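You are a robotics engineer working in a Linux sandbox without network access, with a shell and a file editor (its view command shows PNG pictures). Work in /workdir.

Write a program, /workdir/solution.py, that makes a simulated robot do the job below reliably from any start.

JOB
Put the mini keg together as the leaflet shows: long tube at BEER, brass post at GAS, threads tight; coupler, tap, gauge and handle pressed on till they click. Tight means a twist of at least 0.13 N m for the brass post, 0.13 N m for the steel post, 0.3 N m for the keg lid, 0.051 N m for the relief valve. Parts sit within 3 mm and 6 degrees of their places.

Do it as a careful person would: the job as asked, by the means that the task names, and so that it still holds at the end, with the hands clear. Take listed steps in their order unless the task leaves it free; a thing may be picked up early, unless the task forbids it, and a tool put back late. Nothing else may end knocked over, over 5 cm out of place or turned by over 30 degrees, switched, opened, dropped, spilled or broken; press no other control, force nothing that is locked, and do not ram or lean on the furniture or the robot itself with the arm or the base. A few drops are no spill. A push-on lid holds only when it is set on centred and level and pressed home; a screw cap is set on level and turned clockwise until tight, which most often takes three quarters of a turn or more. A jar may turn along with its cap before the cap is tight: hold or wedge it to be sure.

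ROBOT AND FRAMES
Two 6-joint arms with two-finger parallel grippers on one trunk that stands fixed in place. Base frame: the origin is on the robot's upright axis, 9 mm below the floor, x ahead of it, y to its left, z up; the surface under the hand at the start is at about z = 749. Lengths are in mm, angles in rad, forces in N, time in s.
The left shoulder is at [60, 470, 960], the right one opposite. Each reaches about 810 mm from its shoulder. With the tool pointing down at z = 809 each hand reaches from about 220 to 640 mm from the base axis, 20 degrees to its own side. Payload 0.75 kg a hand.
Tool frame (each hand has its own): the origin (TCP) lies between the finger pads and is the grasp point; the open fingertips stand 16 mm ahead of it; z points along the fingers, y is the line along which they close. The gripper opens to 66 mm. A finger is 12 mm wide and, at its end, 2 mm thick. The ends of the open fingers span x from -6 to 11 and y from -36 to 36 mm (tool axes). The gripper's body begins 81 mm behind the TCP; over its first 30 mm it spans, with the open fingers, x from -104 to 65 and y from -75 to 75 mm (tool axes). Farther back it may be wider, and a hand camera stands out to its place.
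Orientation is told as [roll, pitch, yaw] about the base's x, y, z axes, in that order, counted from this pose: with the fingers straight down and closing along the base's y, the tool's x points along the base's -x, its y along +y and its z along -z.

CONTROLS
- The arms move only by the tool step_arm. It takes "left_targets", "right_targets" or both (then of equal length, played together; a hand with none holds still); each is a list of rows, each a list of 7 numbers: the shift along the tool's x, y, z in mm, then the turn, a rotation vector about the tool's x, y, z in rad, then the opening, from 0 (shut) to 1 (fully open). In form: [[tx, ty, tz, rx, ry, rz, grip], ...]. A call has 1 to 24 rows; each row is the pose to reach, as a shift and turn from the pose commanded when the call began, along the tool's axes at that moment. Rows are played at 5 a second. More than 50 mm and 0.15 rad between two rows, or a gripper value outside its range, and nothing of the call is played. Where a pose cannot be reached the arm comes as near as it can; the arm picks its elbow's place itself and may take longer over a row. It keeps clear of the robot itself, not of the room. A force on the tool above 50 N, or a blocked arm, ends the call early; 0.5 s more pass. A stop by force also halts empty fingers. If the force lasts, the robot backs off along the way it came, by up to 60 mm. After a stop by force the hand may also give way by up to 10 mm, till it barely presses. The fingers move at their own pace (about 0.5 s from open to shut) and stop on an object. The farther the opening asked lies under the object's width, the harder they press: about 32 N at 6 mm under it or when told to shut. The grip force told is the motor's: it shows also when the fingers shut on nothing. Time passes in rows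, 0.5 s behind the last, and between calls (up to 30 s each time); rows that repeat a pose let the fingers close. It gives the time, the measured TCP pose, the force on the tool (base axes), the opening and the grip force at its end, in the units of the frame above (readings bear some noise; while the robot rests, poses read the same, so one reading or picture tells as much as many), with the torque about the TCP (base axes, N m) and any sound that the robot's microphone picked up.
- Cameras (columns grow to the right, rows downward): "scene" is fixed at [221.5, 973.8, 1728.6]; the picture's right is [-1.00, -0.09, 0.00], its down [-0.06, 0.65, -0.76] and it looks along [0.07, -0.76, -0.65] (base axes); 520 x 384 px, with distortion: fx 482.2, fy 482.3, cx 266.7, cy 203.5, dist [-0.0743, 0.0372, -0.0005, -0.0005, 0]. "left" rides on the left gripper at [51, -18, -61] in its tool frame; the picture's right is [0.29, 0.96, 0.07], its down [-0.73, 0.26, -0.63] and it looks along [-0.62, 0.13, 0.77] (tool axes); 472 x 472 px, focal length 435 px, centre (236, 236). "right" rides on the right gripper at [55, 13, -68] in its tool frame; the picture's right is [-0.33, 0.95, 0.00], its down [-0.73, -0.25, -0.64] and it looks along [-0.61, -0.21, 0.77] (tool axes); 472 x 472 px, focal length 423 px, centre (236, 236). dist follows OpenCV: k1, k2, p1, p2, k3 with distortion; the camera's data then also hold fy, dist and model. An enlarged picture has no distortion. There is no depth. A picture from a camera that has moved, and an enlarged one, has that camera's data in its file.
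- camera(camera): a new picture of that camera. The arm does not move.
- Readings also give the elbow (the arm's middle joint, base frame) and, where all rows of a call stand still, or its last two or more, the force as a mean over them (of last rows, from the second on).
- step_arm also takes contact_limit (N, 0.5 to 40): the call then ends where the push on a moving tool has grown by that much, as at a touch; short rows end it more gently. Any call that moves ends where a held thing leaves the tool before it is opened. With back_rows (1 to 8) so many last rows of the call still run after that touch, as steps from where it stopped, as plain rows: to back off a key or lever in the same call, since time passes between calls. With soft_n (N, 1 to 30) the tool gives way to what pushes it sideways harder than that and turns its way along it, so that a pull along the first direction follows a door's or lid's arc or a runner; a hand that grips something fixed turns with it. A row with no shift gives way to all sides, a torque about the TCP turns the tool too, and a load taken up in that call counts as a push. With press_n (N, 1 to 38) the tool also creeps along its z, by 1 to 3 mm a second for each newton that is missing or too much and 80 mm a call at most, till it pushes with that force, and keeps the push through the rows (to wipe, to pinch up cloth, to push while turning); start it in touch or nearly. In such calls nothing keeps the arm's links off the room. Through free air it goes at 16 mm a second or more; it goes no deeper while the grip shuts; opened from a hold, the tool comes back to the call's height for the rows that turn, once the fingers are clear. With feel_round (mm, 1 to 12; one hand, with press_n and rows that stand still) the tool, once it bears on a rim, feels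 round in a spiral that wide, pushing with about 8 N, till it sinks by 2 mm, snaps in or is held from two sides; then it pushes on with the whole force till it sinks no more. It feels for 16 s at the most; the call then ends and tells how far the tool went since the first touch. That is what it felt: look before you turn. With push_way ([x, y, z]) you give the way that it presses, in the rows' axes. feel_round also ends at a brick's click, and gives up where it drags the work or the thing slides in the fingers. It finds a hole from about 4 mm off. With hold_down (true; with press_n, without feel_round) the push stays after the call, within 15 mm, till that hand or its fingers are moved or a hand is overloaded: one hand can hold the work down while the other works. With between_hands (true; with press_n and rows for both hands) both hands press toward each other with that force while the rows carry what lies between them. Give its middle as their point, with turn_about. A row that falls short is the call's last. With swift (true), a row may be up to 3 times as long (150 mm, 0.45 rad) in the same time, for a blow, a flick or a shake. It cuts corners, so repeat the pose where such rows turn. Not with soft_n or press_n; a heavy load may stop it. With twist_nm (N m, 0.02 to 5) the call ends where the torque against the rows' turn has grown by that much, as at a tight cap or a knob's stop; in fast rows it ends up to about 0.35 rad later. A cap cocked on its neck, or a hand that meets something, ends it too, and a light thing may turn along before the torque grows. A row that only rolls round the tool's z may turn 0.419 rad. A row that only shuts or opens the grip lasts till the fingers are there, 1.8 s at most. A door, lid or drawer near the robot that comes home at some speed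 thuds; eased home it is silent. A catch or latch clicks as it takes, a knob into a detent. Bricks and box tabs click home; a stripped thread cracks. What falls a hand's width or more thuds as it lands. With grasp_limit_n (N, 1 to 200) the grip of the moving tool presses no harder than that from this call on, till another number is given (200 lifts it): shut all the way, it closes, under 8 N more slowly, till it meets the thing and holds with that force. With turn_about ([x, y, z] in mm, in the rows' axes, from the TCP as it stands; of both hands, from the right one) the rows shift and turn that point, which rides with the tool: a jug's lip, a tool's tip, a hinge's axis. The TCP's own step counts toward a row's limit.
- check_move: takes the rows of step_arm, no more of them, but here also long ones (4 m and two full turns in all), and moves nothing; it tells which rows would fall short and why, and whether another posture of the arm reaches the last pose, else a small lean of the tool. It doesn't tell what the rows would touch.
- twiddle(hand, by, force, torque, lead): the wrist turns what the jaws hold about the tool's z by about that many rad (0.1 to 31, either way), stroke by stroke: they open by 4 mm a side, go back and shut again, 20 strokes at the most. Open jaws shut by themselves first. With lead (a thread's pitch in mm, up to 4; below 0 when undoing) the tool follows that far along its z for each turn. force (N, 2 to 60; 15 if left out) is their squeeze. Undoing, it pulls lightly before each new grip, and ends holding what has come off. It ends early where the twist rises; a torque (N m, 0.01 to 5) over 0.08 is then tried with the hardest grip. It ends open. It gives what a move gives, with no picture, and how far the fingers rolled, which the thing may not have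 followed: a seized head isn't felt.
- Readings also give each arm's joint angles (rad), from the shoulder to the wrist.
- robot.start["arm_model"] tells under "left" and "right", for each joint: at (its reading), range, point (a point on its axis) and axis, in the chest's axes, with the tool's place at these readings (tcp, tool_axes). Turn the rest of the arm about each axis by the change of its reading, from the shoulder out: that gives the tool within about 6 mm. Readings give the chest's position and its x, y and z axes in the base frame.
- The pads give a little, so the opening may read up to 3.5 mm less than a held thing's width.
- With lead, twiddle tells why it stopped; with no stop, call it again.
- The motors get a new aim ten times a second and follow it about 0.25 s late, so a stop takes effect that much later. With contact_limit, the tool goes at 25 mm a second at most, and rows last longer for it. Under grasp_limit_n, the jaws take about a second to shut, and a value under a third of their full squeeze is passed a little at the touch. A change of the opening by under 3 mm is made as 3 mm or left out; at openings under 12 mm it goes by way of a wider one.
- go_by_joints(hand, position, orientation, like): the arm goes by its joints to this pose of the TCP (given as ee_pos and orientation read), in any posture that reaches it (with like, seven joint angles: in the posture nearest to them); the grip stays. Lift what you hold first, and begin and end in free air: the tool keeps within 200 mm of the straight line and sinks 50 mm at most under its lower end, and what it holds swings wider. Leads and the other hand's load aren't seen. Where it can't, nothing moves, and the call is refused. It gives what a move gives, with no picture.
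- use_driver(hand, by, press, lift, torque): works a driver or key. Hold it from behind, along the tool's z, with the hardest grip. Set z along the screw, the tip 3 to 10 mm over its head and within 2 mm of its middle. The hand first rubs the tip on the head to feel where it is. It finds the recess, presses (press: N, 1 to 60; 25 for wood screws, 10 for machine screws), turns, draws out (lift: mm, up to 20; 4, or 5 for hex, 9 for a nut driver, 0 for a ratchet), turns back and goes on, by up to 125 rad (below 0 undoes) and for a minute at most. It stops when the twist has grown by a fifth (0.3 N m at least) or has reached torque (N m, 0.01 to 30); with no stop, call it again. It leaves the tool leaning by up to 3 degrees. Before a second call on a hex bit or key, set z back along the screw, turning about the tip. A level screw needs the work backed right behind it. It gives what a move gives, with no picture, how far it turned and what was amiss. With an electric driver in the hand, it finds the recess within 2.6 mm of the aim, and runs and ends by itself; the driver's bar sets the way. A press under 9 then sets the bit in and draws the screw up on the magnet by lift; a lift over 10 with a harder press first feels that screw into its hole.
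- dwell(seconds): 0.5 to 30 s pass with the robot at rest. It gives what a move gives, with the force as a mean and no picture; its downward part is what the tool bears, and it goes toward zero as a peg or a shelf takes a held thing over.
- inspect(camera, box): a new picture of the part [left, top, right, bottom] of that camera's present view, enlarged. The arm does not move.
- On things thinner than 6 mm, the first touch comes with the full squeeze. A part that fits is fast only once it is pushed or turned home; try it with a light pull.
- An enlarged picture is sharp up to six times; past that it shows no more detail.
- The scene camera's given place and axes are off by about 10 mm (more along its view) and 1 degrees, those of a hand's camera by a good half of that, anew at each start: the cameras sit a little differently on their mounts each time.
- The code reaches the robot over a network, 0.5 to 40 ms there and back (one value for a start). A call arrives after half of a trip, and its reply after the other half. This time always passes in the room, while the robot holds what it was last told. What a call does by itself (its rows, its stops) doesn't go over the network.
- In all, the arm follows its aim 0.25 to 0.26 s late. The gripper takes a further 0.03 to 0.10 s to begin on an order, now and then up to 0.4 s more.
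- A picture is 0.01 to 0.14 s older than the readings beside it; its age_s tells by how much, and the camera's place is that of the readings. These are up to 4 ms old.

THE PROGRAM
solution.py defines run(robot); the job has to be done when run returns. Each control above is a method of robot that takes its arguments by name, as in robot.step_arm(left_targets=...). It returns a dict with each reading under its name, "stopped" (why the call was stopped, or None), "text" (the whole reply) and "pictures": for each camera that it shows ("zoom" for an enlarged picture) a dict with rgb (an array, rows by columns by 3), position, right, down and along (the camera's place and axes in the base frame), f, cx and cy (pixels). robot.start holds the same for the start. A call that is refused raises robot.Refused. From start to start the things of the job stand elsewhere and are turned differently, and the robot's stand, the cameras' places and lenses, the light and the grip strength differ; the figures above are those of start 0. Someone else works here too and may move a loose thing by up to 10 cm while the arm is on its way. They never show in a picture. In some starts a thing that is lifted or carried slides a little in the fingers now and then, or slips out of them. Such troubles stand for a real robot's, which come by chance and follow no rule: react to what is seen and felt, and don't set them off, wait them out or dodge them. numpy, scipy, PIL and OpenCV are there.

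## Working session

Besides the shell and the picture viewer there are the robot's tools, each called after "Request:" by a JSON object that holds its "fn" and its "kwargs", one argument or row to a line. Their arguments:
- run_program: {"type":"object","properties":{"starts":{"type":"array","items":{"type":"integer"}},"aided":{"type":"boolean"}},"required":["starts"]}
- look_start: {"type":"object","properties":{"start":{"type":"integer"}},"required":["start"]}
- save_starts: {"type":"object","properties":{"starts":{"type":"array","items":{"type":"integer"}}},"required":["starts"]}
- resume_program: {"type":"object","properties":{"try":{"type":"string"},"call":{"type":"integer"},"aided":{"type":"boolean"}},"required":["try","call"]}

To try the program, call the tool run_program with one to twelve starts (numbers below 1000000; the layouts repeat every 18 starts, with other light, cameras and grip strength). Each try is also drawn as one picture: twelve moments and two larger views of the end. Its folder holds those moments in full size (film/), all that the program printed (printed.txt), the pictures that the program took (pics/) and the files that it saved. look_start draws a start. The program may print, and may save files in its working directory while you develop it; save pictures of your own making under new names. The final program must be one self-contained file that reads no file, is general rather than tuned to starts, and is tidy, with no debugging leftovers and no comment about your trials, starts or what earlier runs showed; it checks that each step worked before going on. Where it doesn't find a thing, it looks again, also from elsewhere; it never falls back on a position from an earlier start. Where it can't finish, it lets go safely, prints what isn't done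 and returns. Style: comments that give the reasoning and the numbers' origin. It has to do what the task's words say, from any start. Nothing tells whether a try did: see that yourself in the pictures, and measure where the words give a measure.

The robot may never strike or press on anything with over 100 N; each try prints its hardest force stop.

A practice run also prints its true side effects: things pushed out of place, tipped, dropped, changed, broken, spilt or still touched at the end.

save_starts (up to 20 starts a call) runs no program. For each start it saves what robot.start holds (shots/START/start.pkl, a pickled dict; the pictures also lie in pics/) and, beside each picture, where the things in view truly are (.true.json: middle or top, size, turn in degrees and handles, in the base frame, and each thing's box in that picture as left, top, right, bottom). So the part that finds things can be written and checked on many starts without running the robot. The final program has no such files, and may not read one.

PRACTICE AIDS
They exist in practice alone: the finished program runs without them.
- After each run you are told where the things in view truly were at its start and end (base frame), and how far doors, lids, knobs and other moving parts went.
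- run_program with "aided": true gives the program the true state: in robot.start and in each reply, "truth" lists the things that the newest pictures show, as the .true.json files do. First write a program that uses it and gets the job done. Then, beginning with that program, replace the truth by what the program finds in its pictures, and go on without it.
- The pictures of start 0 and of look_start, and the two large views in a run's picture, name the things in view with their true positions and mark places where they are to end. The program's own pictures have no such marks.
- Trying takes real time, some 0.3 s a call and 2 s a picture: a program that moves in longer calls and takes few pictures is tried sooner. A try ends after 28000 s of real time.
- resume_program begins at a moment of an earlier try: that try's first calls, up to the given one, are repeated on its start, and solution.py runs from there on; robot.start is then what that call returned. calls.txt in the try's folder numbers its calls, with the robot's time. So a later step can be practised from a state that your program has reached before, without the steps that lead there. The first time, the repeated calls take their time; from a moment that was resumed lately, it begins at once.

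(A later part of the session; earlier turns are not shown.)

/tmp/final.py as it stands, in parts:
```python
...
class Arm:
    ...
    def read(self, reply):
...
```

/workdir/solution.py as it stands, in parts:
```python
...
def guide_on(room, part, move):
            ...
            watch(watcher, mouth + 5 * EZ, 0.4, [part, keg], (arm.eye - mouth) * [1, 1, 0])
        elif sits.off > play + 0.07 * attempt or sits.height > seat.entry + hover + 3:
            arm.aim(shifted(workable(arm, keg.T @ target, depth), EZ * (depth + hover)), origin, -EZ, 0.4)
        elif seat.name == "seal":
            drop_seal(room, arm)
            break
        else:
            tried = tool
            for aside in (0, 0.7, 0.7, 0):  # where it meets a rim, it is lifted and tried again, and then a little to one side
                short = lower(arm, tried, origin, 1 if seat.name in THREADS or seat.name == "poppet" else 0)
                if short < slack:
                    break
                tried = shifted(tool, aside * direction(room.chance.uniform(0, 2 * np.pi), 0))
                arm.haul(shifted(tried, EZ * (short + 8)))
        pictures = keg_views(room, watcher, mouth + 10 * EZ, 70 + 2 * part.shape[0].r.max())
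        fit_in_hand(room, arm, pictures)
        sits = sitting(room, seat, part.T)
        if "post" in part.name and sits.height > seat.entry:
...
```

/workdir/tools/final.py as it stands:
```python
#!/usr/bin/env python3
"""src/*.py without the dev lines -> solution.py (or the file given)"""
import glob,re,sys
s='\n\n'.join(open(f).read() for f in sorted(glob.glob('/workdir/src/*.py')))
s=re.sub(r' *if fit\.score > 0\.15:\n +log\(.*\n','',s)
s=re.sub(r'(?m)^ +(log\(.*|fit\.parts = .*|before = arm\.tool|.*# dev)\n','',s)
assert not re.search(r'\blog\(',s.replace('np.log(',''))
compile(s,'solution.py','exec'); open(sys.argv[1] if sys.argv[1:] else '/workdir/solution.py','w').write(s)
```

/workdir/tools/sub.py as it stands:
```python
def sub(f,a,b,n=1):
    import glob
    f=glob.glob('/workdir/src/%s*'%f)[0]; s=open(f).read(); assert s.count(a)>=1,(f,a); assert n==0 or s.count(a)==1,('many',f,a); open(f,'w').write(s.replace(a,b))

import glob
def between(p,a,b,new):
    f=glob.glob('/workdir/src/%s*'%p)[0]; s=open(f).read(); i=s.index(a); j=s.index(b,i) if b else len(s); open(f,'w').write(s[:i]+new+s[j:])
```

View /tmp/m.png

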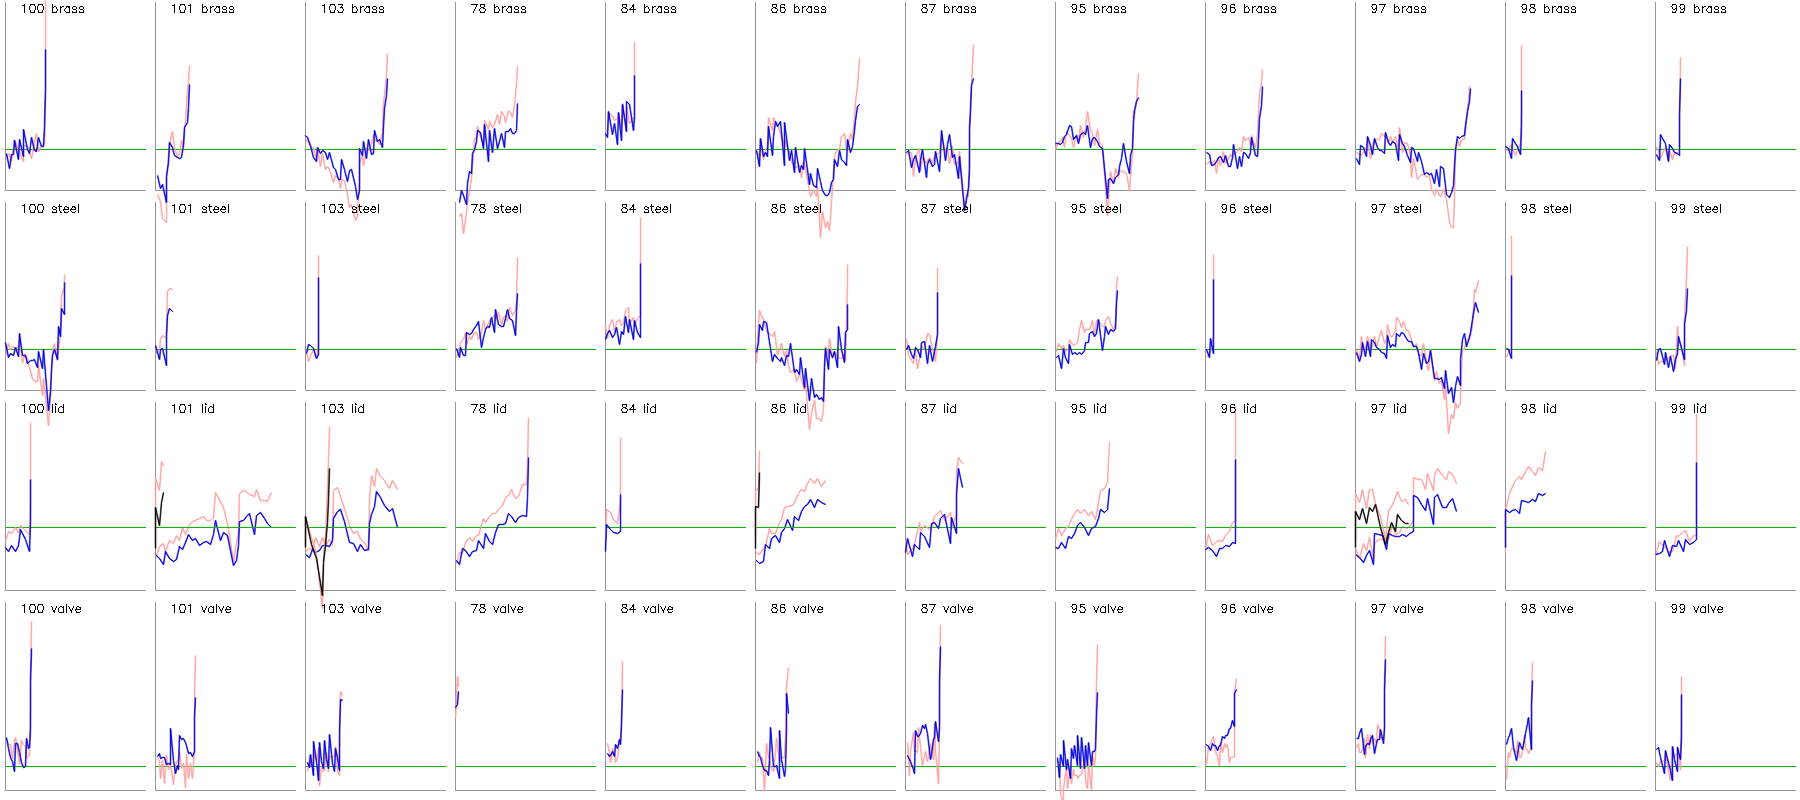

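```bash
cd /workdir && tools/L 061 101 1500 1800 | grep -v -e ' aim ' -e ' keg ' | cut -c1-170 | head -120
```

```text
#1507 in hand 0.49 288.04 0.76 [0.39 -0.12 0.42 -0.00 -0.00 -0.01] [-62.92 0.63 73.18]
#1507 sits [0.68 73.18 0.00 -1.05]
#1515 in hand 0.41 288.49 0.78 [-0.18 -0.23 0.09 -0.00 0.00 -0.01] [-62.15 0.20 72.85]
#1515 sits [0.71 72.85 0.00 -1.06]
#1521 in hand 0.43 288.92 0.78 [0.05 -0.09 0.25 -0.00 0.00 0.01] [-62.78 0.20 72.84]
#1521 sits [0.21 72.84 0.00 -1.03]
#1522 lower [0.30 -0.72 5.99] 8.17 [7.1 6. -1.8]
#1523 lower [-0.20 0.46 1.25] 0.99 [0.6 -0.2 1.2]
#1524 lower [0.01 0.70 1.05] -1.00 [-0.6 -2.6 2.1]
#1525 lower [0.02 0.79 1.12] -3.00 [1.3 -0.8 5.]
#1529 in hand 0.52 317.72 0.79 [-0.07 0.03 -0.68 0.00 -0.01 0.00] [-63.42 -0.35 60.42]
#1529 sits [0.62 60.42 0.01 -1.04]
#1541 on seat gauge 0.56 329.11 0.89 [0.25 60.52 0.01 -1.04]
#1541 drag gauge left [0.42 -0.10 0. 0.00 -0.02 1.04] 6 6 tilt 0.17
#1545 relook 0.65 79.75 [-0.02 0.59 0.07 -0.00 -0.00 0.00]
#1548 in [0.59 0.96 0.51]
#1551 squeeze gauge 17.2 17.57 [0.00 0.1 0.10]
#1552 haul [-0.16 -0.26 -0.11 0.00 -0. -0.00] [-4. 6.4 -1.9]
#1553 haul [0.20 -0.02 0.15 -0.00 0.00 -0.00] [-4.5 5.9 -2.2]
#1554 haul [0.28 -0.29 0.08 -0. -0.00 -0.00] [-5.6 6.4 -2.6]
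#1555 haul [0.27 -0.69 0.13 0.00 -0.00 -0.00] [-5.9 7.4 -1.4]
#1556 haul [0.40 -0.64 0.21 0. -0.00 -0.00] [-5.4 8. -2.5]
#1557 haul [0.45 -0.57 0.23 -0. -0.00 -0.00] [-5.2 7.9 -1.7]
#1568 on seat gauge 0.56 276.61 0.89 [0.51 60.37 0.01 0.02]
#1568 push gauge left 1.04 0.0 [-0.85 0.55 0.92 0.02 1.69 1.04]
#1576 bear 0 [-0.35 -0.24 -0.73] [0.2 0.3 0.8] False
#1577 bear 4 [-0.22 -0.45 -0.92] [3.5 -2.8 11.1] False
#1578 bear 8 [-0.08 -0.60 -1.01] [1.2 -0.6 16.2] False
#1579 bear 12 [-0.19 -0.54 -1.10] [4.7 -5. 21.1] False
#1580 bear 16 [-0.30 -0.57 -0.99] [1.7 -1.6 20.2] False
#1581 >> go_by_joints None {'heard': 'snap'}
#1581 bear 20 [-0.49 -0.64 -1.30] [0.1 2. 19.7] True
#1590 on seat gauge 0.55 250.45 0.90 [0.02 59.22 0.00 0.02]
#1591 TRUTH gauge [([392.0, 95.0, 965.0], -105.0, 0, [938.0, 993.0])]
#1592 CHECKPOINT p11 1592
#1592 ===== handle
#1592 stand [380. 30. 877.08] 0.0 3.37 3.19 []
#1597 examine handle 0.45 [0.62 0.47 0.95] [-0.23 0.21 0.86] [-0.99 -0. 0.07]
#1597 plan handle right 1.70 True tilt 0.69 20.81 [359.86 -32.58 938.59] 1.0
#1601 relook 0.53 89.36 [-0.26 -0.64 -0.47 -0.00 -0.00 -0.00]
#1604 in [-0.38 -0.49 -0.20]
#1606 squeeze handle 19.1 20.81 [0. 0. 0.]
#1616 in hand 0.68 144.27 0.87 [7.89 -2.95 0.40 -0.04 -0.17 0.00] [61.21 7.24 88.09]
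#1616 sits [10.71 88.09 0.17 1.84]
#1623 in hand 0.68 148.80 0.87 [1.55 1.25 0.30 0.01 -0.02 0.] [61.76 0.89 88.37]
#1623 sits [2. 88.37 0.03 1.82]
#1631 in hand 0.73 157.50 0.90 [1.10 -1.37 -0.54 -0.01 -0.00 -0.00] [64.06 1.25 71.90]
#1631 sits [1.85 71.90 0.01 1.83]
#1637 in hand 0.68 157.91 0.9 [0.22 0.00 0.13 -0.00 -0.01 -0.] [62.48 0.43 73.14]
#1637 sits [0.58 73.14 0.01 1.82]
#1638 lower [0.62 0.82 9.43] 8.47 [-1.3 1.1 7.]
#1640 lower [-0.31 0.05 10.34] 10.72 [3.5 7.3 1.4]
#1641 lower [-0.05 0.67 9.25] 5.34 [3.2 7.2 2.9]
#1643 lower [0.10 0.28 11.34] 12.21 [0.5 1.9 1.3]
#1644 lower [2.12 1.16 9.60] 6.34 [-0.3 2. 11.5]
#1646 lower [-0.32 1.10 10.41] 11.47 [-0.5 -0.9 0.6]
#1647 lower [1.75 1.31 9.32] 5.41 [0. 3.4 13.4]
#1652 in hand 0.74 158.95 0.91 [-1.05 0.43 0.03 -0. 0.02 0.00] [63.22 -0.41 75.66]
#1652 sits [0.75 75.66 0.02 1.83]
#1653 lower [0.00 0.31 11.78] 11.05 [2.9 6.6 0.7]
#1654 lower [0.57 0.99 9.36] 6.05 [-0.3 0.7 7.1]
#1656 lower [-1.53 1.24 9.48] 9.24 [-0.1 0.8 5.9]
#1657 lower [2.07 2.25 9.21] 4.24 [-0.7 4.5 14.1]
#1659 lower [0.07 -0.37 9.79] 11.51 [1.5 0.9 1.4]
#1660 lower [2.8 0.71 9.32] 4.79 [-0.3 3.4 14.]
#1662 lower [-0.32 -0.01 11.22] 11.18 [3.4 7.1 0.1]
#1663 lower [-0.03 0.32 9.66] 6.18 [2.9 5.8 2.5]
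#1668 in hand 0.65 160.28 0.9 [-0.46 0.09 -0.06 0.00 0.00 0.] [62.76 -0.16 78.18]
#1668 sits [0.25 78.18 0.01 1.83]
#1674 in hand 0.63 160.09 0.88 [0.87 -0.65 -0.15 -0.00 -0.01 -0.00] [62.94 0.77 72.8]
#1674 sits [0.83 72.8 0.01 1.82]
#1675 lower [0.81 0.77 9.13] 8.12 [0.2 2.9 10.7]
#1677 lower [0.31 -0.32 10.67] 10.61 [3.4 6.4 0.4]
#1678 lower [0.28 0.84 9.44] 5.61 [2.4 6.1 3.2]
#1680 lower [-0.28 0.35 11.28] 11.77 [3.6 6.2 1.2]
#1681 lower [0.55 0.35 9.29] 6.28 [-1.9 -3.4 4.3]
#1683 lower [-0.39 1.28 9.54] 8.87 [0.4 1.8 4.2]
#1688 in hand 0.74 162.82 0.89 [-1.94 1.21 0.27 0.01 0.03 0.00] [62.58 -1.66 76.62]
#1688 sits [1.93 76.62 0.03 1.83]
#1698 in hand 0.70 159.73 0.89 [0.82 -0.43 0.06 -0.00 -0.01 -0.00] [63.33 1.02 72.92]
#1698 sits [1.22 72.92 0.01 1.82]
#1708 in hand 0.6 158.52 0.88 [1.29 -0.51 0.05 -0.00 -0.02 -0.00] [62.86 1.36 72.90]
#1708 sits [1.47 72.90 0.02 1.82]
#1714 in hand 0.62 160.89 0.88 [0.04 -0.04 -0.14 -0.00 -0.00 -0.] [62.67 -0.14 73.00]
#1714 sits [0.19 73.00 0.00 1.83]
#1715 lower [0.65 0.53 9.42] 8.33 [0. 0.9 4.4]
#1716 lower [1.82 1.32 9.27] 3.33 [0. 2.1 14.6]
#1718 lower [-0.32 0.32 10.20] 11.49 [0.8 0.3 1.9]
#1719 lower [2.41 0.22 9.37] 5.20 [0.3 0.2 10.5]
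#1721 lower [-1.32 0.69 10.14] 11.03 [4. 6.5 0.8]
#1722 lower [2.56 0.97 9.21] 5.14 [-0.1 2.8 10.4]
#1724 lower [-0.80 0.93 10.49] 11.13 [0.4 -0.4 1.9]
#1725 lower [2.16 1.37 9.32] 5.49 [-0.8 2.7 11.1]
#1730 in hand 0.71 160.80 0.89 [-1.34 0.39 0.12 0.00 0.02 0.00] [63.14 -0.78 75.82]
#1730 sits [1.02 75.82 0.02 1.83]
#1731 lower [-0.09 0.00 12.55] 11.22 [3.3 6.4 -0.7]
#1732 lower [0.30 1.3 9.53] 6.22 [-0.8 1.2 7.3]
#1734 lower [-0.59 -0.09 10.50] 11.48 [-0.7 0. 1.8]
#1735 lower [1.56 0.92 9.13] 5.50 [0.2 0.6 6.3]
#1737 lower [-0.2 0.54 9.34] 9.73 [1.1 0.9 2.3]
#1738 lower [2.01 1.10 9.07] 4.34 [-1.4 2.7 13.3]
#1740 lower [0.53 0.28 10.40] 10.85 [0. 1.2 1.5]
#1741 lower [1.90 0.70 9.26] 5.40 [0. 2.9 13.1]
#1746 in hand 0.69 162.3 0.90 [-0.36 0.11 -0.22 -0.00 0.00 0.00] [62.97 -0.93 75.51]
#1746 sits [1.03 75.51 0.01 1.83]
#1747 lower [-0.72 0.79 10.25] 10.90 [3.1 6.8 0.8]
#1748 lower [1.26 0.77 9.04] 5.25 [-0.8 2.9 12.2]
#1750 lower [-0.67 0.60 9.69] 11.03 [-0.3 1.3 1.7]
#1751 lower [2.07 1.49 9.03] 4.69 [-1.4 4.5 12.2]
#1753 lower [0.86 -0.10 9.00] 9.32 [-0.1 0.4 1.4]
#1754 lower [2.23 0.70 8.97] 4.00 [-0.2 2.2 12.8]
#1756 lower [0.03 0.14 13.09] 11.15 [3.4 6.8 1.]
#1757 lower [0.38 1.00 9.15] 6.15 [-0.3 2.1 7.7]
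#1762 in hand 0.63 163.71 0.90 [0.25 0.03 0.09 -0. 0.00 0.] [63.34 -0.25 75.56]
#1762 sits [0.63 75.56 0.00 1.82]
#1762 TROUBLE the handle does not go on 
#1766 plan handle right 0.73 True tilt 0.52 19.1 [360.35 -32.00 938.59] 1.0
#1773 in hand 0.54 151.64 0.84 [-0.65 -4.98 2.00 -0.06 0.02 0.00] [67.91 -0.07 89.39]
#1773 sits [6.54 89.39 0.06 -2.61]
#1779 in hand 0.61 175.99 0.88 [0.27 -2.42 -0.43 -0.03 0.00 -0.] [65.16 0.70 73.00]
```

```bash
cd /workdir && tools/L 061 96 540 740 | grep -v -e ' aim ' -e ' SPOT' | cut -c1-170 | head -70
```

```text
#543 in [-0.11 -0.05 -0.75]
#545 squeeze steel post 18.3 19.66 [-0.06 1.56 0.72]
#547 >> step_arm stopped in row 1 (right hand): the held thing left the tool; the commanded pose is now the measured one {'stopped in row 1 (right han
#547 TROUBLE the right arm was stopped: stopped in row 1 (right hand): the held thing left the tool; the commanded pose is now the measured one 
#551 keg 0.81 325.49 [-0.00 0.01 -0.]
#551 stand [300. -70. 897.29] 0.0 0.60 0.68 []
#558 keg 0.74 415.47 [0.31 0.05 0.00]
#558 on seat steel post 0.13 362.86 0.48 [4.23 29.53 0.09 0.05]
#564 keg 0.79 429.25 [0.17 -0.18 0.00]
#564 on seat steel post 0.14 332.96 0.23 [5.85 8.56 0.08 0.12]
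#564 stand [300. -70. 897.29] 0.0 0.60 0.69 []
#568 keg 0.81 323.00 [-0.04 0.00 0.]
#595 holder rack [0. 0.79 0.79 0.43 0.43 0.31 0.31 0.31 0.31] [569.54 149.56 743.57] -1.63
#595 holder board [0. 0.27 0.26 0.60 0.71 0.01 0.01] [530.12 -449.29 743.54] -1.63
#629 steel post 0.67 [0.69 0.67 0.99] 310.59 [626.77 -160.23 754.36]
#629 found steel post 0.67 [626.77 -160.23 754.36] [-1. 0.00 0.00]
#633 examine steel post 0.70 [0.71 0.70 0.99] [-0.61 0.32 0.86] [-1. -0.03 0.]
#633 plan steel post right 5.88 True tilt 1.57 19.66 [368.89 -88.23 904.38] 1.0
#635 relook 0.63 266.21 [0.19 -0.04 -0.52 0.00 -0.01 0.00]
#640 in [-0.40 0.35 -1.04]
#642 squeeze steel post 18.1 19.66 [-0.22 -0.33 -1.61]
#651 keg 0.81 235.13 [1.21 0.27 0.]
#651 in hand 0.50 554.73 0.96 [-0.53 0.33 -0.50 0.03 0.04 -0.01] [61.74 -0.19 48.94]
#651 sits [1.90 48.94 0.05 2.07]
#651 on seat poppet 0.62 78.24 0.87 [0.40 7.34 0.00 -0.26]
#665 keg 0.55 232.75 [1.35 2.95 -0.00]
#665 in hand 0.53 541.83 0.93 [-0.16 0.35 0.26 0.00 -0.00 0.02] [61.92 -2.26 36.64]
#665 sits [2.59 36.64 0.00 2.13]
#665 on seat poppet 0.40 126.08 0.78 [0.87 7.03 0.01 -0.26]
#675 keg 0.56 228.36 [-0.02 -0.05 0.00]
#675 in hand 0.54 540.81 0.93 [-0.10 -0.04 -0.06 0.00 0.00 -0.02] [62.56 0.19 36.27]
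#675 sits [0.35 36.27 0.01 2.07]
#675 on seat poppet 0.0 0 0.71 [0.48 7.21 0.01 -0.26]
#675 TROUBLE the poppet is not seen on its tube 
#679 keg 0.79 331.05 [0.01 0.00 0.]
#679 plan steel post right 2.23 True tilt 1.50 18.1 [283.04 -500. 754.23] 0.0
#681 in hand 0.66 402.77 0.99 [0.07 -0.06 -0.12 0.01 0. 0.00] [11.89 -387.95 -105.33]
#684 lower [-0.08 0.01 2.63] 2.85 [1.7 0.4 1.6]
#685 lower [-0.17 0.02 1.01] 0.0 [0. 0.1 9.4]
#696 keg 0.79 507.98 [0.04 0.45 0.00]
#696 on seat poppet 0.67 134.22 0.94 [0.88 7.24 0.01 -0.]
#696 stand [300. -70. 897.29] 0.0 0.60 0.69 []
#702 keg 0.80 440.89 [-0.16 -0.01 -0.]
#702 on seat poppet 0.67 135.13 0.95 [0.83 7.34 0.00 0.]
#702 stand [300. -70. 897.29] 0.0 0.60 0.69 []
#702 stand [300. -70. 897.29] 0.0 0.60 0.69 []
#707 examine steel post 0.61 [0.71 0.61 0.99] [-1.39 -2.11 -0.79] [-1. -0.00 0.00]
#707 plan steel post right 2.06 True tilt 0.87 19.66 [369.22 -88.13 904.38] 1.0
#709 relook 0.83 192.75 [-0.34 0.11 -0.66 0. -0. -0.00]
#714 in [-0.39 -0.89 0.09]
#716 squeeze steel post 18.4 19.66 [-0.01 0.30 -0.00]
#724 keg 0.60 265.16 [-0.32 0.19 -0.00]
#724 in hand 0.66 370.17 0.98 [-0.02 -1.34 -0.50 -0.00 0.01 -0.00] [61.53 -2.25 49.76]
#724 sits [3.05 49.76 0.01 2.09]
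#724 on seat poppet 0.69 78.83 0.89 [0.85 7.03 0.02 -0.]
#734 keg 0.65 275.80 [0.13 0.06 -0.]
#734 in hand 0.65 363.43 0.99 [0.05 0.46 0.04 0.00 0.00 -0.00] [62.53 0.42 36.14]
#734 sits [0.55 36.14 0.00 2.09]
#734 on seat poppet 0.68 126.65 0.76 [0.75 7.21 0.01 0.]
#735 lower [-0.27 0.43 25.53] 26.75 [1.7 0.3 1.9]
#736 lower [-0.54 -0.07 19.02] 20.53 [1.5 0.9 1.6]
#737 lower [-0.64 -0.51 12.42] 14.02 [-1. 0. 0.7]
#738 lower [0.68 0.30 7.09] 7.42 [1.6 1.2 1.6]
#739 lower [0.09 0.37 2.08] 2.09 [1.4 0.5 1.2]
#740 lower [0.11 -0.12 -0.95] 0.0 [1.6 0.6 1.2]
```

```bash
cd /workdir && python3 - <<'EOF'
import glob,re,collections
S=collections.defaultdict(list)
for d in sorted(glob.glob('runs/05[12]_start*')+glob.glob('runs/061_start*')+glob.glob('runs/047_start*')):
    cur=None;n=collections.Counter()
    for l in open(d+'/log.txt'):
        m=re.search(r' plan (.*?) (left|right) ',l)
        if m: cur=m.group(1)
        if '  sits ' in l: n[cur]+=1
    for k,v in n.items(): S[k].append(v)
for k,v in S.items(): print(k,sorted(v))
EOF
```

```text
long tube [3, 3, 3, 3, 3, 3, 3, 3, 3, 3, 3, 3, 3, 3, 3, 3, 3, 3, 3, 3, 3, 3, 3, 3, 3, 3, 3, 3, 3, 3, 3, 4, 4, 4, 4, 4, 4, 5, 5, 5, 5, 5, 5, 5, 10, 17, 28]
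short tube [3, 3, 3, 3, 3, 3, 3, 3, 3, 3, 3, 3, 3, 3, 3, 3, 3, 3, 3, 3, 3, 3, 3, 3, 3, 3, 3, 3, 3, 3, 3, 3, 3, 3, 3, 3, 3, 3, 3, 3, 3, 4, 4, 4, 5, 7, 9]
poppet [6, 6, 6, 6, 6, 6, 6, 6, 6, 6, 6, 6, 6, 6, 6, 6, 6, 6, 6, 6, 6, 6, 6, 6, 6, 6, 7, 7, 7, 7, 7, 7, 7, 7, 7, 7, 7, 7, 7, 7, 7, 7, 8, 8, 8, 8, 11]
brass post [3, 3, 3, 3, 3, 3, 3, 3, 3, 3, 3, 3, 3, 3, 3, 3, 3, 3, 3, 3, 3, 3, 3, 3, 3, 3, 3, 3, 3, 3, 3, 4, 4, 4, 4, 4, 4, 4, 4, 4, 4, 4, 4, 5, 5, 6, 6]
steel post [3, 3, 3, 3, 3, 3, 3, 3, 3, 3, 3, 3, 3, 3, 3, 3, 3, 3, 3, 3, 3, 3, 3, 3, 3, 3, 3, 3, 3, 3, 3, 3, 3, 3, 4, 4, 4, 4, 4, 4, 4, 4, 6, 6, 7, 7]
seal [2, 2, 2, 2, 2, 3, 3, 3, 3, 3, 3, 3, 3, 3, 3, 3, 3, 3, 3, 3, 3, 3, 3, 3, 3, 3, 3, 3, 3, 3, 3, 3, 3, 3, 3, 3, 3, 3, 4, 4, 4, 4, 5, 6, 6, 7]
lid [3, 3, 3, 3, 3, 3, 3, 3, 3, 3, 3, 3, 3, 3, 3, 3, 3, 3, 3, 3, 3, 3, 3, 3, 3, 3, 3, 3, 3, 4, 4, 4, 4, 4, 4, 4, 4, 4, 4, 4, 5, 5, 5, 6, 6, 17]
valve [3, 3, 3, 3, 3, 3, 3, 3, 3, 3, 3, 3, 3, 3, 3, 3, 3, 3, 3, 3, 3, 3, 3, 3, 3, 3, 3, 3, 3, 3, 3, 3, 3, 3, 3, 4, 4, 4, 4, 4, 4, 4, 4, 5, 6, 6]
coupler [3, 3, 3, 3, 3, 3, 3, 3, 3, 3, 3, 3, 3, 3, 3, 3, 3, 3, 3, 3, 3, 3, 3, 3, 3, 3, 3, 3, 3, 3, 3, 3, 3, 3, 3, 4, 4, 4, 4, 4, 5, 5, 6, 7, 52, 89]
tap [3, 3, 3, 3, 3, 3, 3, 3, 3, 3, 3, 3, 3, 3, 3, 3, 3, 3, 3, 3, 3, 3, 3, 3, 3, 3, 3, 3, 3, 4, 4, 4, 4, 4, 4, 4, 4, 4, 4, 4, 5, 5, 5]
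gauge [3, 3, 3, 3, 3, 3, 3, 3, 3, 3, 3, 3, 3, 3, 3, 3, 3, 3, 3, 3, 3, 3, 3, 3, 3, 3, 3, 3, 3, 4, 4, 4, 4, 4, 4, 4, 4, 5, 6, 7, 7, 7, 21]
handle [3, 3, 3, 3, 3, 3, 3, 3, 3, 3, 3, 3, 3, 3, 3, 3, 3, 3, 3, 3, 3, 3, 3, 3, 3, 3, 3, 3, 3, 4, 4, 4, 4, 4, 4, 4, 4, 5, 6, 6, 7, 17, 18]
```

```bash
cd /workdir && python3 - <<'EOF'
import glob,re,collections
for d in sorted(glob.glob('runs/05[12]_start*')+glob.glob('runs/061_start*')+glob.glob('runs/047_start*')):
    cur=None;n=collections.defaultdict(list)
    for l in open(d+'/log.txt'):
        m=re.search(r' plan (.*?) (left|right) ',l)
        if m: cur=m.group(1)
        if '  sits ' in l:
            v=[float(x) for x in l.split('[')[1].strip(']\n').split()]
            n[cur].append('%s:%.1f/%.0f/%.2f'%(l.split()[0],*v[:3]))
    for k,v in n.items():
        if len(v)>8+3*(k=='poppet'): print(d,k,' '.join(v[:20]))
EOF
```

```text
runs/047_start49 handle #1346:3.3/90/0.02 #1354:1.8/72/0.01 #1362:0.2/73/0.00 #1378:1.1/76/0.00 #1384:0.3/73/0.00 #1400:0.8/76/0.01 #1416:0.9/76/0.01 #1431:0.3/79/0.01 #1437:0.4/74/0.00 #1453:0.7/75/0.01 #1469:2.4/75/0.01 #1479:0.3/73/0.00 #1495:0.6/75/0.01 #1511:1.0/74/0.01 #1523:2.2/88/0.01 #1529:0.1/74/0.01 #1538:0.3/60/0.01
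runs/047_start50 short tube #516:1.2/23/0.01 #524:2.9/13/0.01 #532:1.3/14/0.00 #540:3.9/14/0.00 #548:2.7/14/0.00 #558:0.8/14/0.00 #574:2.2/15/0.01 #582:0.6/14/0.00 #590:0.5/-5/0.01
runs/051_start63 long tube #516:4.0/29/0.01 #526:2.1/12/0.02 #540:3.1/16/0.02 #552:2.9/12/0.02 #564:2.2/12/0.02 #572:1.9/14/0.02 #578:4.4/17/0.03 #584:1.5/16/0.01 #590:1.0/14/0.01 #604:0.5/-100/0.01
runs/051_start65 long tube #237:2.8/30/0.01 #247:1.0/12/0.01 #252:0.9/25/0.00 #266:0.4/11/0.01 #271:1.8/26/0.01 #277:1.5/16/0.01 #291:1.4/12/0.01 #296:2.2/23/0.01 #310:1.4/15/0.01 #318:1.0/12/0.01 #323:1.5/25/0.00 #331:1.3/12/0.01 #336:0.7/25/0.00 #346:1.7/12/0.01 #359:1.5/32/0.01 #369:0.2/17/0.01 #384:0.5/-104/0.01
runs/051_start65 coupler #1354:1.1/53/0.01 #1360:0.4/37/0.01 #1376:0.5/27/0.00 #1381:1.2/45/0.00 #1387:1.4/38/0.01 #1395:0.6/36/0.01 #1412:1.1/24/0.01 #1417:0.8/48/0.01 #1423:1.2/38/0.01 #1429:0.1/36/0.00 #1447:0.6/27/0.01 #1452:1.6/45/0.00 #1458:0.9/38/0.01 #1476:0.9/24/0.01 #1488:1.4/53/0.00 #1494:1.2/38/0.01 #1500:0.2/35/0.01 #1518:1.1/24/0.01 #1523:1.8/45/0.01 #1529:0.9/38/0.00
runs/051_start66 coupler #1183:2.3/52/0.02 #1189:2.1/37/0.01 #1195:0.3/37/0.00 #1214:0.5/25/0.01 #1219:1.8/47/0.01 #1225:1.8/37/0.00 #1231:1.3/37/0.01 #1237:1.4/37/0.00 #1243:1.9/37/0.01 #1249:1.7/37/0.01 #1255:0.6/37/0.01 #1273:1.4/28/0.00 #1278:1.1/45/0.01 #1284:1.8/37/0.00 #1295:1.4/50/0.01 #1301:0.6/37/0.01 #1309:0.5/37/0.01 #1327:0.8/26/0.01 #1332:1.5/45/0.02 #1338:0.6/38/0.01
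runs/051_start67 long tube #268:1.3/30/0.01 #280:1.3/12/0.01 #285:1.1/24/0.00 #295:1.2/12/0.01 #300:0.9/25/0.00 #310:1.3/12/0.01 #315:1.2/26/0.00 #327:1.8/12/0.01 #341:0.8/11/0.00 #346:1.9/23/0.00 #360:1.4/12/0.01 #365:1.5/21/0.00 #377:1.6/12/0.01 #383:1.1/12/0.01 #397:3.4/26/0.01 #409:0.6/11/0.00 #414:0.7/22/0.01 #426:1.4/12/0.01 #431:0.9/23/0.00 #445:1.1/12/0.01
runs/052_start65 gauge #1302:3.8/86/0.03 #1308:1.6/74/0.03 #1314:0.2/72/0.01 #1328:1.0/73/0.02 #1338:1.3/76/0.02 #1350:0.2/73/0.01 #1365:1.5/72/0.02 #1375:1.7/76/0.02 #1381:0.2/73/0.00 #1396:1.8/74/0.02 #1410:2.0/76/0.02 #1424:0.3/73/0.00 #1439:2.3/77/0.01 #1449:1.6/73/0.02 #1460:6.7/86/0.13 #1467:1.8/87/0.04 #1473:1.6/75/0.01 #1487:2.0/71/0.05 #1499:2.2/75/0.05 #1505:0.3/72/0.01
runs/052_start76 lid #754:4.4/30/0.00 #766:0.2/20/0.01 #773:0.9/12/0.01 #778:4.7/24/0.02 #790:0.5/20/0.01 #796:0.9/12/0.01 #801:5.8/25/0.02 #811:1.8/20/0.00 #825:0.3/17/0.00 #830:0.7/27/0.00 #840:0.3/20/0.00 #855:2.9/18/0.11 #863:0.3/20/0.01 #876:6.2/29/0.01 #888:0.4/32/0.01 #898:0.3/20/0.01 #904:0.5/11/0.01
runs/061_start101 handle #1616:10.7/88/0.18 #1623:2.0/88/0.03 #1631:1.9/72/0.02 #1637:0.6/73/0.01 #1652:0.8/76/0.03 #1668:0.3/78/0.01 #1674:0.8/73/0.01 #1688:1.9/77/0.03 #1698:1.2/73/0.01 #1708:1.5/73/0.03 #1714:0.2/73/0.00 #1730:1.0/76/0.03 #1746:1.0/76/0.01 #1762:0.6/76/0.01 #1773:6.5/89/0.07 #1779:2.6/73/0.04 #1785:0.5/73/0.01 #1792:0.7/60/0.03
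```

```bash
cd /workdir && cat tools/tightplot.py | head -30; for s in 97 98 101; do echo == $s; awk '/===== lid/{f=1} /===== valve/{f=0} f' runs/061_start$s/log.txt | grep -e tighten -e stroke -e 'on seat lid' -e TRUTH -e ' keg ' | sed 's/  */ /g' | awk '/tighten/{printf "%s ", $(NF-1); next} {print ""; print}' | cut -c1-420 | grep -v '^$' | tail -14; done
```

```text
exec(open('/workdir/tools/ck2.py').read())
import sys,glob,re
names=['brass','steel','lid','valve']; need=[.13,.13,.3,.051]
ds=[d for run in sys.argv[1:] for d in sorted(glob.glob('/workdir/runs/%s_start*'%run))]
w,h=150,200
img=np.full((4*h,len(ds)*w,3),255,np.uint8)
for j,d in enumerate(ds):
    seq=[];k={}; C={c[0]:c for c in pickle.load(open(d+'/calls.pkl','rb'))[0]}
    for l in open(d+'/log.txt'):
        ws=l.split()
        if ' tighten ' in l:
            _,_,a,r=C[int(ws[0][1:])]; s=a['hand']; Rr=Rotation.from_euler('xyz',r[s+'_orientation']).as_matrix()@DOWN
            sg=1 if s=='left' else -1; ch=Chain(np.array([60,470.*sg,960])); cmd=np.delete(a['like'],2)*[-sg,1,1,-sg,1,-sg]
            q=ch.nearest(pose(Rr,r[s+'_ee_pos']),cmd)
            seq.append((-float(re.search(r'\[(.*?)\]',l)[1].split()[5]),-Rr[:,2]@r[s+'_torque'],10*(cmd-q)[5]))
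        if ' stroke ' in l and seq:
            i=names.index(ws[3]); top=[.6,.6,.9,.4][i]; k[i]=k.get(i,-1)+1
            P=lambda a,t:(int(j*w+5+a/max(0.8,seq[-1][0])*(w-10)),int((i+1)*h-10-t/top*(h-12)))
            cv2.line(img,P(0,0),P(.8,0),(150,150,150)); cv2.line(img,P(0,need[i]),P(.8,need[i]),(0,180,0)); cv2.line(img,P(0,0),P(0,top),(150,150,150))
            for m,c in ((1,(160,160,255)),(2,(220,0,0) if k[i]==0 else (0,0,0))):
                for a,b in zip(seq,seq[1:]): cv2.line(img,P(a[0],a[m]),P(b[0],b[m]),c,1,cv2.LINE_AA)
            cv2.putText(img,d.split('start')[1]+' '+ws[3],(j*w+20,i*h+12),0,.4,(0,0,0)); seq=[]
cv2.imwrite('/tmp/m.png',img)
== 97
#1131 1574 keg 0.044 102.727 [ 2.729 -1.119 -0.032]
#1131 1574 keg 0.514 123.995 [-0.304 -1.971 -0.197]
#1131 1574 keg 0.016 83.921 [ 3.093 -0.905 0.167]
#1131 1574 keg 0.535 119.021 [-0.454 -1.872 -0.299]
#1131 1574 keg 0.013 107.419 [ 0.727 1.232 -0.554]
#1131 1574 keg 0.063 134.112 [ 0.68 1.264 -0.735]
#1131 1574 keg 0.08 96.116 [ 0.745 1.25 -1.049]
#1131 1574 keg 0.068 72.673 [ 0.777 1.223 -1.092]
0.238 0.461 0.418 0.479 0.392 0.479 0.48 0.409 0.351 0.24 0.38 0.399 0.442 0.472 0.422 0.431 0.412 
#1156 1596 stroke lid True 2 -2.54 0.412 [ 0.879 -5.666 -3.917]
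#1166 1608 keg 0.645 299.834 [ 0.653 4.841 -0.161]
#1166 1608 on seat lid 0.589 439.846 0.997 [0.551 4.793 0.005 0.265]
#1167 1608 TRUTH lid [([317.0, 47.0, 914.0], 161.0, 0, [901.0, 927.0])]
#1167 1608 TRUTH keg [([317.0, 47.0, 825.0], 155.0, 0, [735.0, 914.0])]
== 98
#854 1300 stroke lid False 0 2.887 0.042 [-0.952 -0.693 -2.425]
#858 1303 keg 0.84 95.955 [-0.511 -0.24 -0.003]
#867 1322 stroke lid False 0 2.889 0.059 [-1.082 -1.797 -2.592]
#871 1325 keg 0.771 97.118 [-0.312 -1.332 -0.012]
#880 1345 stroke lid False 0 2.892 0.105 [-0.349 -0.583 -1.894]
#884 1348 keg 0.755 97.281 [ 0.115 -0.723 -0.002]
#893 1364 stroke lid True 0 -0.196 -0.293 [-0.932 -0.969 -1.269]
#897 1368 keg 0.691 84.391 [-1.405 -2.198 0.105]
0.185 0.381 0.46 0.495 0.526 0.541 0.529 0.567 0.589 0.567 0.547 0.586 0.574 0.664 
#919 1388 stroke lid True 2 -2.611 0.664 [-4.217 -0.554 -0.742]
#928 1397 keg 0.671 327.307 [ 0.732 0.766 -0.01 ]
#928 1397 on seat lid 0.58 450.807 0.992 [0.373 5.028 0.01 0.78 ]
#929 1397 TRUTH lid [([280.0, -91.0, 896.0], -113.0, 0, [884.0, 908.0])]
#929 1397 TRUTH keg [([280.0, -91.0, 815.0], 15.0, 0, [733.0, 896.0])]
== 101
#883 1258 keg 0.785 109.24 [-0.706 -1.713 -0.012]
#892 1274 stroke lid False 0 2.889 0.031 [ 2.327 -0.8 -5.575]
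#896 1277 keg 0.771 107.006 [ 1.781 -1.64 -0.048]
#905 1291 stroke lid True 0 -1.896 -0.126 [ 0.23 -1.034 -2.747]
#909 1294 keg 0.804 126.418 [-2.044 0.123 0.038]
0.15 0.207 0.223 0.182 0.235 0.224 0.262 0.238 0.297 0.265 0.305 0.327 0.334 0.343 0.353 0.333 0.333 0.348 0.467 0.424 0.397 0.318 0.136 0.229 0.275 0.461 0.475 0.474 0.457 0.445 0.48 0.429 0.428 0.426 0.468 
#952 1328 stroke lid True 1 -2.178 0.468 [ 0.84 -4.911 -2.795]
#956 1331 keg 0.557 85.165 [ 1.545 -1.077 -0.147]
0.219 0.532 0.477 0.613 0.597 
#969 1343 stroke lid True 3 -2.797 0.597 [ 1.499 -4.699 -0.289]
#978 1351 keg 0.641 341.575 [-3.323 0.323 -0.084]
#978 1351 on seat lid 0.542 469.208 0.997 [0.241 5.223 0.007 1.571]
#979 1351 TRUTH lid [([369.0, -39.0, 894.0], -60.0, 0, [882.0, 907.0])]
#979 1351 TRUTH keg [([369.0, -39.0, 813.0], -107.0, 0, [731.0, 895.0])]
```

```bash
cd /workdir && python3 - <<'EOF'
exec(open('tools/sub.py').read())
sub('70','''            for aside in (0, 0.7, 0.7, 0):  # where it meets a rim, it is lifted and tried again, and then a little to one side
''','''            # Where it meets a rim, it is lifted and tried again, and then a little to one side.
            for aside in np.array([0, 1, 1, 0]) * (0.55 + 0.07 * attempt):
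''')
EOF
python3 tools/final.py; wc solution.py; awk 'length>135' solution.py | wc -l; cat src/10* src/20* | head -270
```

```text
  2721  18378 141974 solution.py
7
# ---------------------------------------------------------------------------
# Rigid-body helpers. A pose is a 4x4 matrix; lengths are mm, angles rad.
# ---------------------------------------------------------------------------
EX, EY, EZ = np.eye(3)
DOWN = np.diag([-1.0, 1.0, -1.0])  # the tool's axes at orientation [0, 0, 0]


def norm(v):
    return np.linalg.norm(v, axis=-1)


def unit(v):
    v = np.asarray(v, float)
    return v / np.maximum(norm(v), 1e-12)[..., None]


def wrap(angle):
    return (angle + np.pi) % (2 * np.pi) - np.pi


def heading(v):
    return np.arctan2(v[1], v[0])


def rot(vector):
    return cv2.Rodrigues(np.array(vector, float))[0]


def rotvec(R):
    return Rotation.from_matrix(R[..., :3, :3]).as_rotvec()


def rx(angle):
    return rot(EX * angle)


def ry(angle):
    return rot(EY * angle)


def rz(angle):
    return rot(EZ * angle)


def angle_between(a, b):
    return np.arctan2(norm(np.cross(a, b)), np.dot(a, b))


def swing(a, b):
    """The smallest rotation that takes direction a to direction b."""
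    return rot(unit(np.cross(a, b)) * angle_between(a, b))


def pose(R=np.eye(3), p=(0, 0, 0)):
    T = np.eye(4)
    T[:3, :3], T[:3, 3] = R, p
    return T


def at(x, y, z):
    return pose(p=(x, y, z))


def inv(T):
    return pose(T[:3, :3].T, -T[:3, :3].T @ T[:3, 3])


def apply(T, points):
    return np.asarray(points, float) @ T[:3, :3].T + T[:3, 3]


def shifted(T, shift):
    return pose(T[:3, :3], T[:3, 3] + shift)


def nudged(T, step):
    """T shifted by step[:3] and turned about its own origin by step[3:]."""
    return pose(rot(step[3:]) @ T[:3, :3], T[:3, 3] + step[:3])


def difference(A, B):
    """The step for which nudged(B, step) is A."""
    return np.concatenate([(A - B)[..., :3, 3], rotvec(A[..., :3, :3] @ np.swapaxes(B[..., :3, :3], -1, -2))], -1)


def lever(arm):
    """Turns a step of a pose into the step of a point that is fixed to it by that arm."""
    return np.block([[np.eye(3), np.cross(arm, np.eye(3))], [np.zeros((3, 3)), np.eye(3)]])


def turned_about(T, R, point):
    return pose(R @ T[:3, :3], point + R @ (T[:3, 3] - point))
# ---------------------------------------------------------------------------
# Shapes. Every part is a few bodies of revolution, so its outline in a picture
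# can be computed for any pose and laid over what the camera really sees.
# ---------------------------------------------------------------------------
class Solid:
    """A body of revolution about the z axis of its frame.

    The profile runs from the bottom round the outside to the top. Each row is
    (radius, height, how clearly that rim shows from 0 to 1, colour of the
    surface from there to the next row). With sides it is a prism, and the
    radii are those of its flats.
    """

    def __init__(self, rows, frame=np.eye(4), sides=0):
        self.rows, self.frame, self.sides = rows, frame, sides
        self.r, self.z, self.rim = np.array([row[:3] for row in rows], float).T
        self.colours = [row[3] for row in rows]
        self.normals = unit(np.c_[np.diff(self.z), -np.diff(self.r)])
        self.extent = norm(frame[:3, 3]) + np.hypot(self.r, self.z).max()

    def placed(self, T, scale=1.0):
        rows = [(r * scale, z * scale, rim, colour) for r, z, rim, colour in self.rows]
        return Solid(rows, T @ pose(self.frame[:3, :3], self.frame[:3, 3] * scale), self.sides)

    def outline(self, eye, gap):
        """Rows of point, tangent, outward normal and weight, about gap apart."""
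        eye = apply(inv(self.frame), eye)
        pieces = []

        def add(angle, r, z, tangent, normal, weight):
            out = np.c_[np.cos(angle), np.sin(angle), 0 * angle]
            points = out * np.reshape(r, (-1, 1)) + EZ * np.reshape(z, (-1, 1))
            pieces.append(np.c_[points, tangent + 0 * out, out * normal[0] + EZ * normal[1], weight + 0 * angle])

        sector = 2 * np.pi / max(self.sides, 1)
        for i in np.flatnonzero(self.r):
            count = int(np.clip(2 * np.pi * self.r[i] / gap, 12, 120))
            angle = (np.arange(count) + 0.5) * 2 * np.pi / count
            facing = np.round(angle / sector) * sector if self.sides else angle
            faces = self.normals[max(i - 1, 0):i + 1]
            toward = (np.outer(faces[:, 0], eye[0] * np.cos(facing) + eye[1] * np.sin(facing) - self.r[i])
                      + faces[:, 1:] * (eye[2] - self.z[i])) > 0
            # Even a faint rim shows where the surface turns away from the eye there.
            weight = np.maximum(self.rim[i] * toward.any(0), 0.7 * (toward[0] != toward[-1]))
            angle, facing = angle[weight > 0], facing[weight > 0]
            add(angle, self.r[i] / np.cos(angle - facing), self.z[i], np.c_[-np.sin(facing), np.cos(facing), 0 * angle],
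                unit(faces.sum(0)), weight[weight > 0])
        for i, (nr, nz) in enumerate(self.normals):
            count = min(int(np.hypot(self.r[i + 1] - self.r[i], self.z[i + 1] - self.z[i]) / gap + 0.4), 40)
            if nr < 0.05 or count == 0:
                continue
            t = (np.arange(count) + 0.5) / count
            r, z = self.r[i] + t * (self.r[i + 1] - self.r[i]), self.z[i] + t * (self.z[i + 1] - self.z[i])
            for k in range(self.sides):
                add((k + 0.5) * sector + 0 * t, r / np.cos(sector / 2), z, EZ, (nr, nz), 1.0)
            # A smooth side shows where the line of sight grazes it.
            graze = (r + nz * (z - eye[2]) / nr) / max(norm(eye[:2]), 1e-6)
            seen = np.abs(graze) < 1
            for side in () if self.sides else (-1, 1):
                angle = heading(eye) + side * np.arccos(graze[seen])
                add(angle, r[seen], z[seen], np.c_[-nz * np.cos(angle), -nz * np.sin(angle), nr + 0 * angle], (nr, nz), 1.0)
        rows = np.vstack(pieces + [np.zeros((0, 10))])
        R = self.frame[:3, :3]
        return np.c_[apply(self.frame, rows[:, :3]), rows[:, 3:6] @ R.T, rows[:, 6:9] @ R.T, rows[:, 9]]

    def surface(self, gap):
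        """Points spread over the surface, their normals and their colours."""
        points, normals, colours = [], [], []
        for i, (nr, nz) in enumerate(self.normals):
            (r0, r1), (z0, z1) = self.r[i:i + 2], self.z[i:i + 2]
            count = int(np.pi * (r0 + r1) * np.hypot(r1 - r0, z1 - z0) / gap ** 2 + 0.5)
            t = (np.arange(count) + 0.5) / max(count, 1)
            if abs(r1 - r0) > 0.1:
                t = (np.sqrt(r0 ** 2 + t * (r1 ** 2 - r0 ** 2)) - r0) / (r1 - r0)
            angle = 2.39996 * np.arange(count)  # the golden angle spreads them evenly
            out = np.c_[np.cos(angle), np.sin(angle), 0 * angle]
            points.append(out * (r0 + t * (r1 - r0))[:, None] + EZ * (z0 + t * (z1 - z0))[:, None])
            normals.append(out * nr + EZ * nz)
            colours += [self.colours[i]] * count
        return apply(self.frame, np.vstack(points)), np.vstack(normals) @ self.frame[:3, :3].T, np.array(colours, str)

    def distance(self, points):
        """How far the points lie outside, with each outer wall taken as a full cylinder."""
        p = apply(inv(self.frame), points)
        walls = np.flatnonzero(self.normals[:, 0] > 0.05)
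        radii = np.maximum(self.r[walls], self.r[walls + 1]) / (np.cos(np.pi / self.sides) if self.sides else 1)
        out = norm(p[..., :2])[..., None] - radii
        over = np.maximum(self.z[walls] - p[..., 2:], p[..., 2:] - self.z[walls + 1])
        return np.where((out > 0) & (over > 0), np.hypot(out, over), np.maximum(out, over)).min(-1)

    def hides(self, points, eye):
        """Which points' lines of sight cross one of the profile's cones."""
        back = inv(self.frame)
        p = apply(back, points)
        d = apply(back, eye) - p
        flat = np.maximum((d[:, :2] ** 2).sum(1), 1e-9)
        near = (p[:, 0] * d[:, 1] - p[:, 1] * d[:, 0]) ** 2 / flat < self.r.max() ** 2
        p, d = p[near], d[near]
        rise = np.where(np.abs(np.diff(self.z)) < 1e-3, 1e-3, np.diff(self.z))[:, None]
        u0, u1 = (p[:, 2] - self.z[:-1, None]) / rise, d[:, 2] / rise
        r0, r1 = self.r[:-1, None] + u0 * np.diff(self.r)[:, None], u1 * np.diff(self.r)[:, None]
        a = flat[near] - r1 ** 2
        b = (p[:, :2] * d[:, :2]).sum(1) - r0 * r1
        square = b ** 2 - a * ((p[:, :2] ** 2).sum(1) - r0 ** 2)
        hidden = np.zeros(len(points), bool)
        for sign in (-1, 1):
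            t = (-b + sign * np.sqrt(np.maximum(square, 0))) / np.where(a == 0, 1e-12, a)
            u = u0 + t * u1
            hidden[near] |= ((square > 0) & (t > 0) & (t < 1) & (u >= 0) & (u <= 1)).any(0)
        return hidden


class Block:
    """A convex body with eight corners: four round one end, then the same four round the other.

    Of a stub, such as a black fingertip, only the silhouette shows, and it goes on past the second end.
    """

    FACES = np.array([[0, 1, 2, 3], [4, 5, 6, 7]] + [[i, (i + 1) % 4, (i + 1) % 4 + 4, i + 4] for i in range(4)])

    def __init__(self, corners, stub=False):
        self.corners, self.stub = np.array(corners, float), stub
        self.extent = norm(self.corners).max()
        faces = self.corners[self.FACES]
        middles = faces.mean(1)
        normals = unit(np.cross(faces[:, 2] - faces[:, 0], faces[:, 3] - faces[:, 1]))
        self.normals = normals * np.sign((normals * (middles - self.corners.mean(0))).sum(1))[:, None]
        self.levels = (self.normals * middles).sum(1)

    def placed(self, T, scale=1.0):
        return Block(apply(T, self.corners * scale), self.stub)

    def outline(self, eye, gap):
        toward = self.normals @ eye > self.levels
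        pieces = []
        for i in range(4):
            edges = [(i, (i + 1) % 4, 0), (i, i + 4, 2 + (i - 1) % 4), (i + 4, (i + 1) % 4 + 4, 1)]
            for start, end, face in edges[:2] if self.stub else edges:
                if toward[2 + i] != toward[face] or toward[face] and not self.stub:
                    edge = self.corners[end] - self.corners[start]
                    count = int(norm(edge) / gap) + 1
                    points = self.corners[start] + np.outer((np.arange(count) + 0.5) / count, edge)
                    pieces.append(np.c_[points, np.tile(np.r_[unit(edge), 0, 0, 0, 1], (count, 1))])
        return np.vstack(pieces)

    def distance(self, points):
        return (points @ self.normals.T - self.levels).max(-1)

    def hides(self, points, eye):
        outside = points @ self.normals.T - self.levels + 0.3  # taken smaller, so that it does not hide its own edges
        rate = (eye - points) @ self.normals.T
        crossing = -outside / np.where(rate == 0, 1e-12, rate)
        return np.where(rate < 0, crossing, 0).max(1, initial=0) < np.where(rate < 0, 1, crossing).min(1, initial=1)


def box(length, width, height, x=0.0, y=0.0):
    return Block([(x + i * length / 2, y + j * width / 2, z) for z in (height, 0) for i, j in ((1, 1), (-1, 1), (-1, -1), (1, -1))])


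def placed(shape, T, scale=1.0):
    return [solid.placed(T, scale) for solid in shape]


def unhidden(points, eye, solids):
    seen = np.ones(len(points), bool)
    for solid in solids:
        seen[seen] = ~solid.hides(points[seen], eye)
    return seen
```

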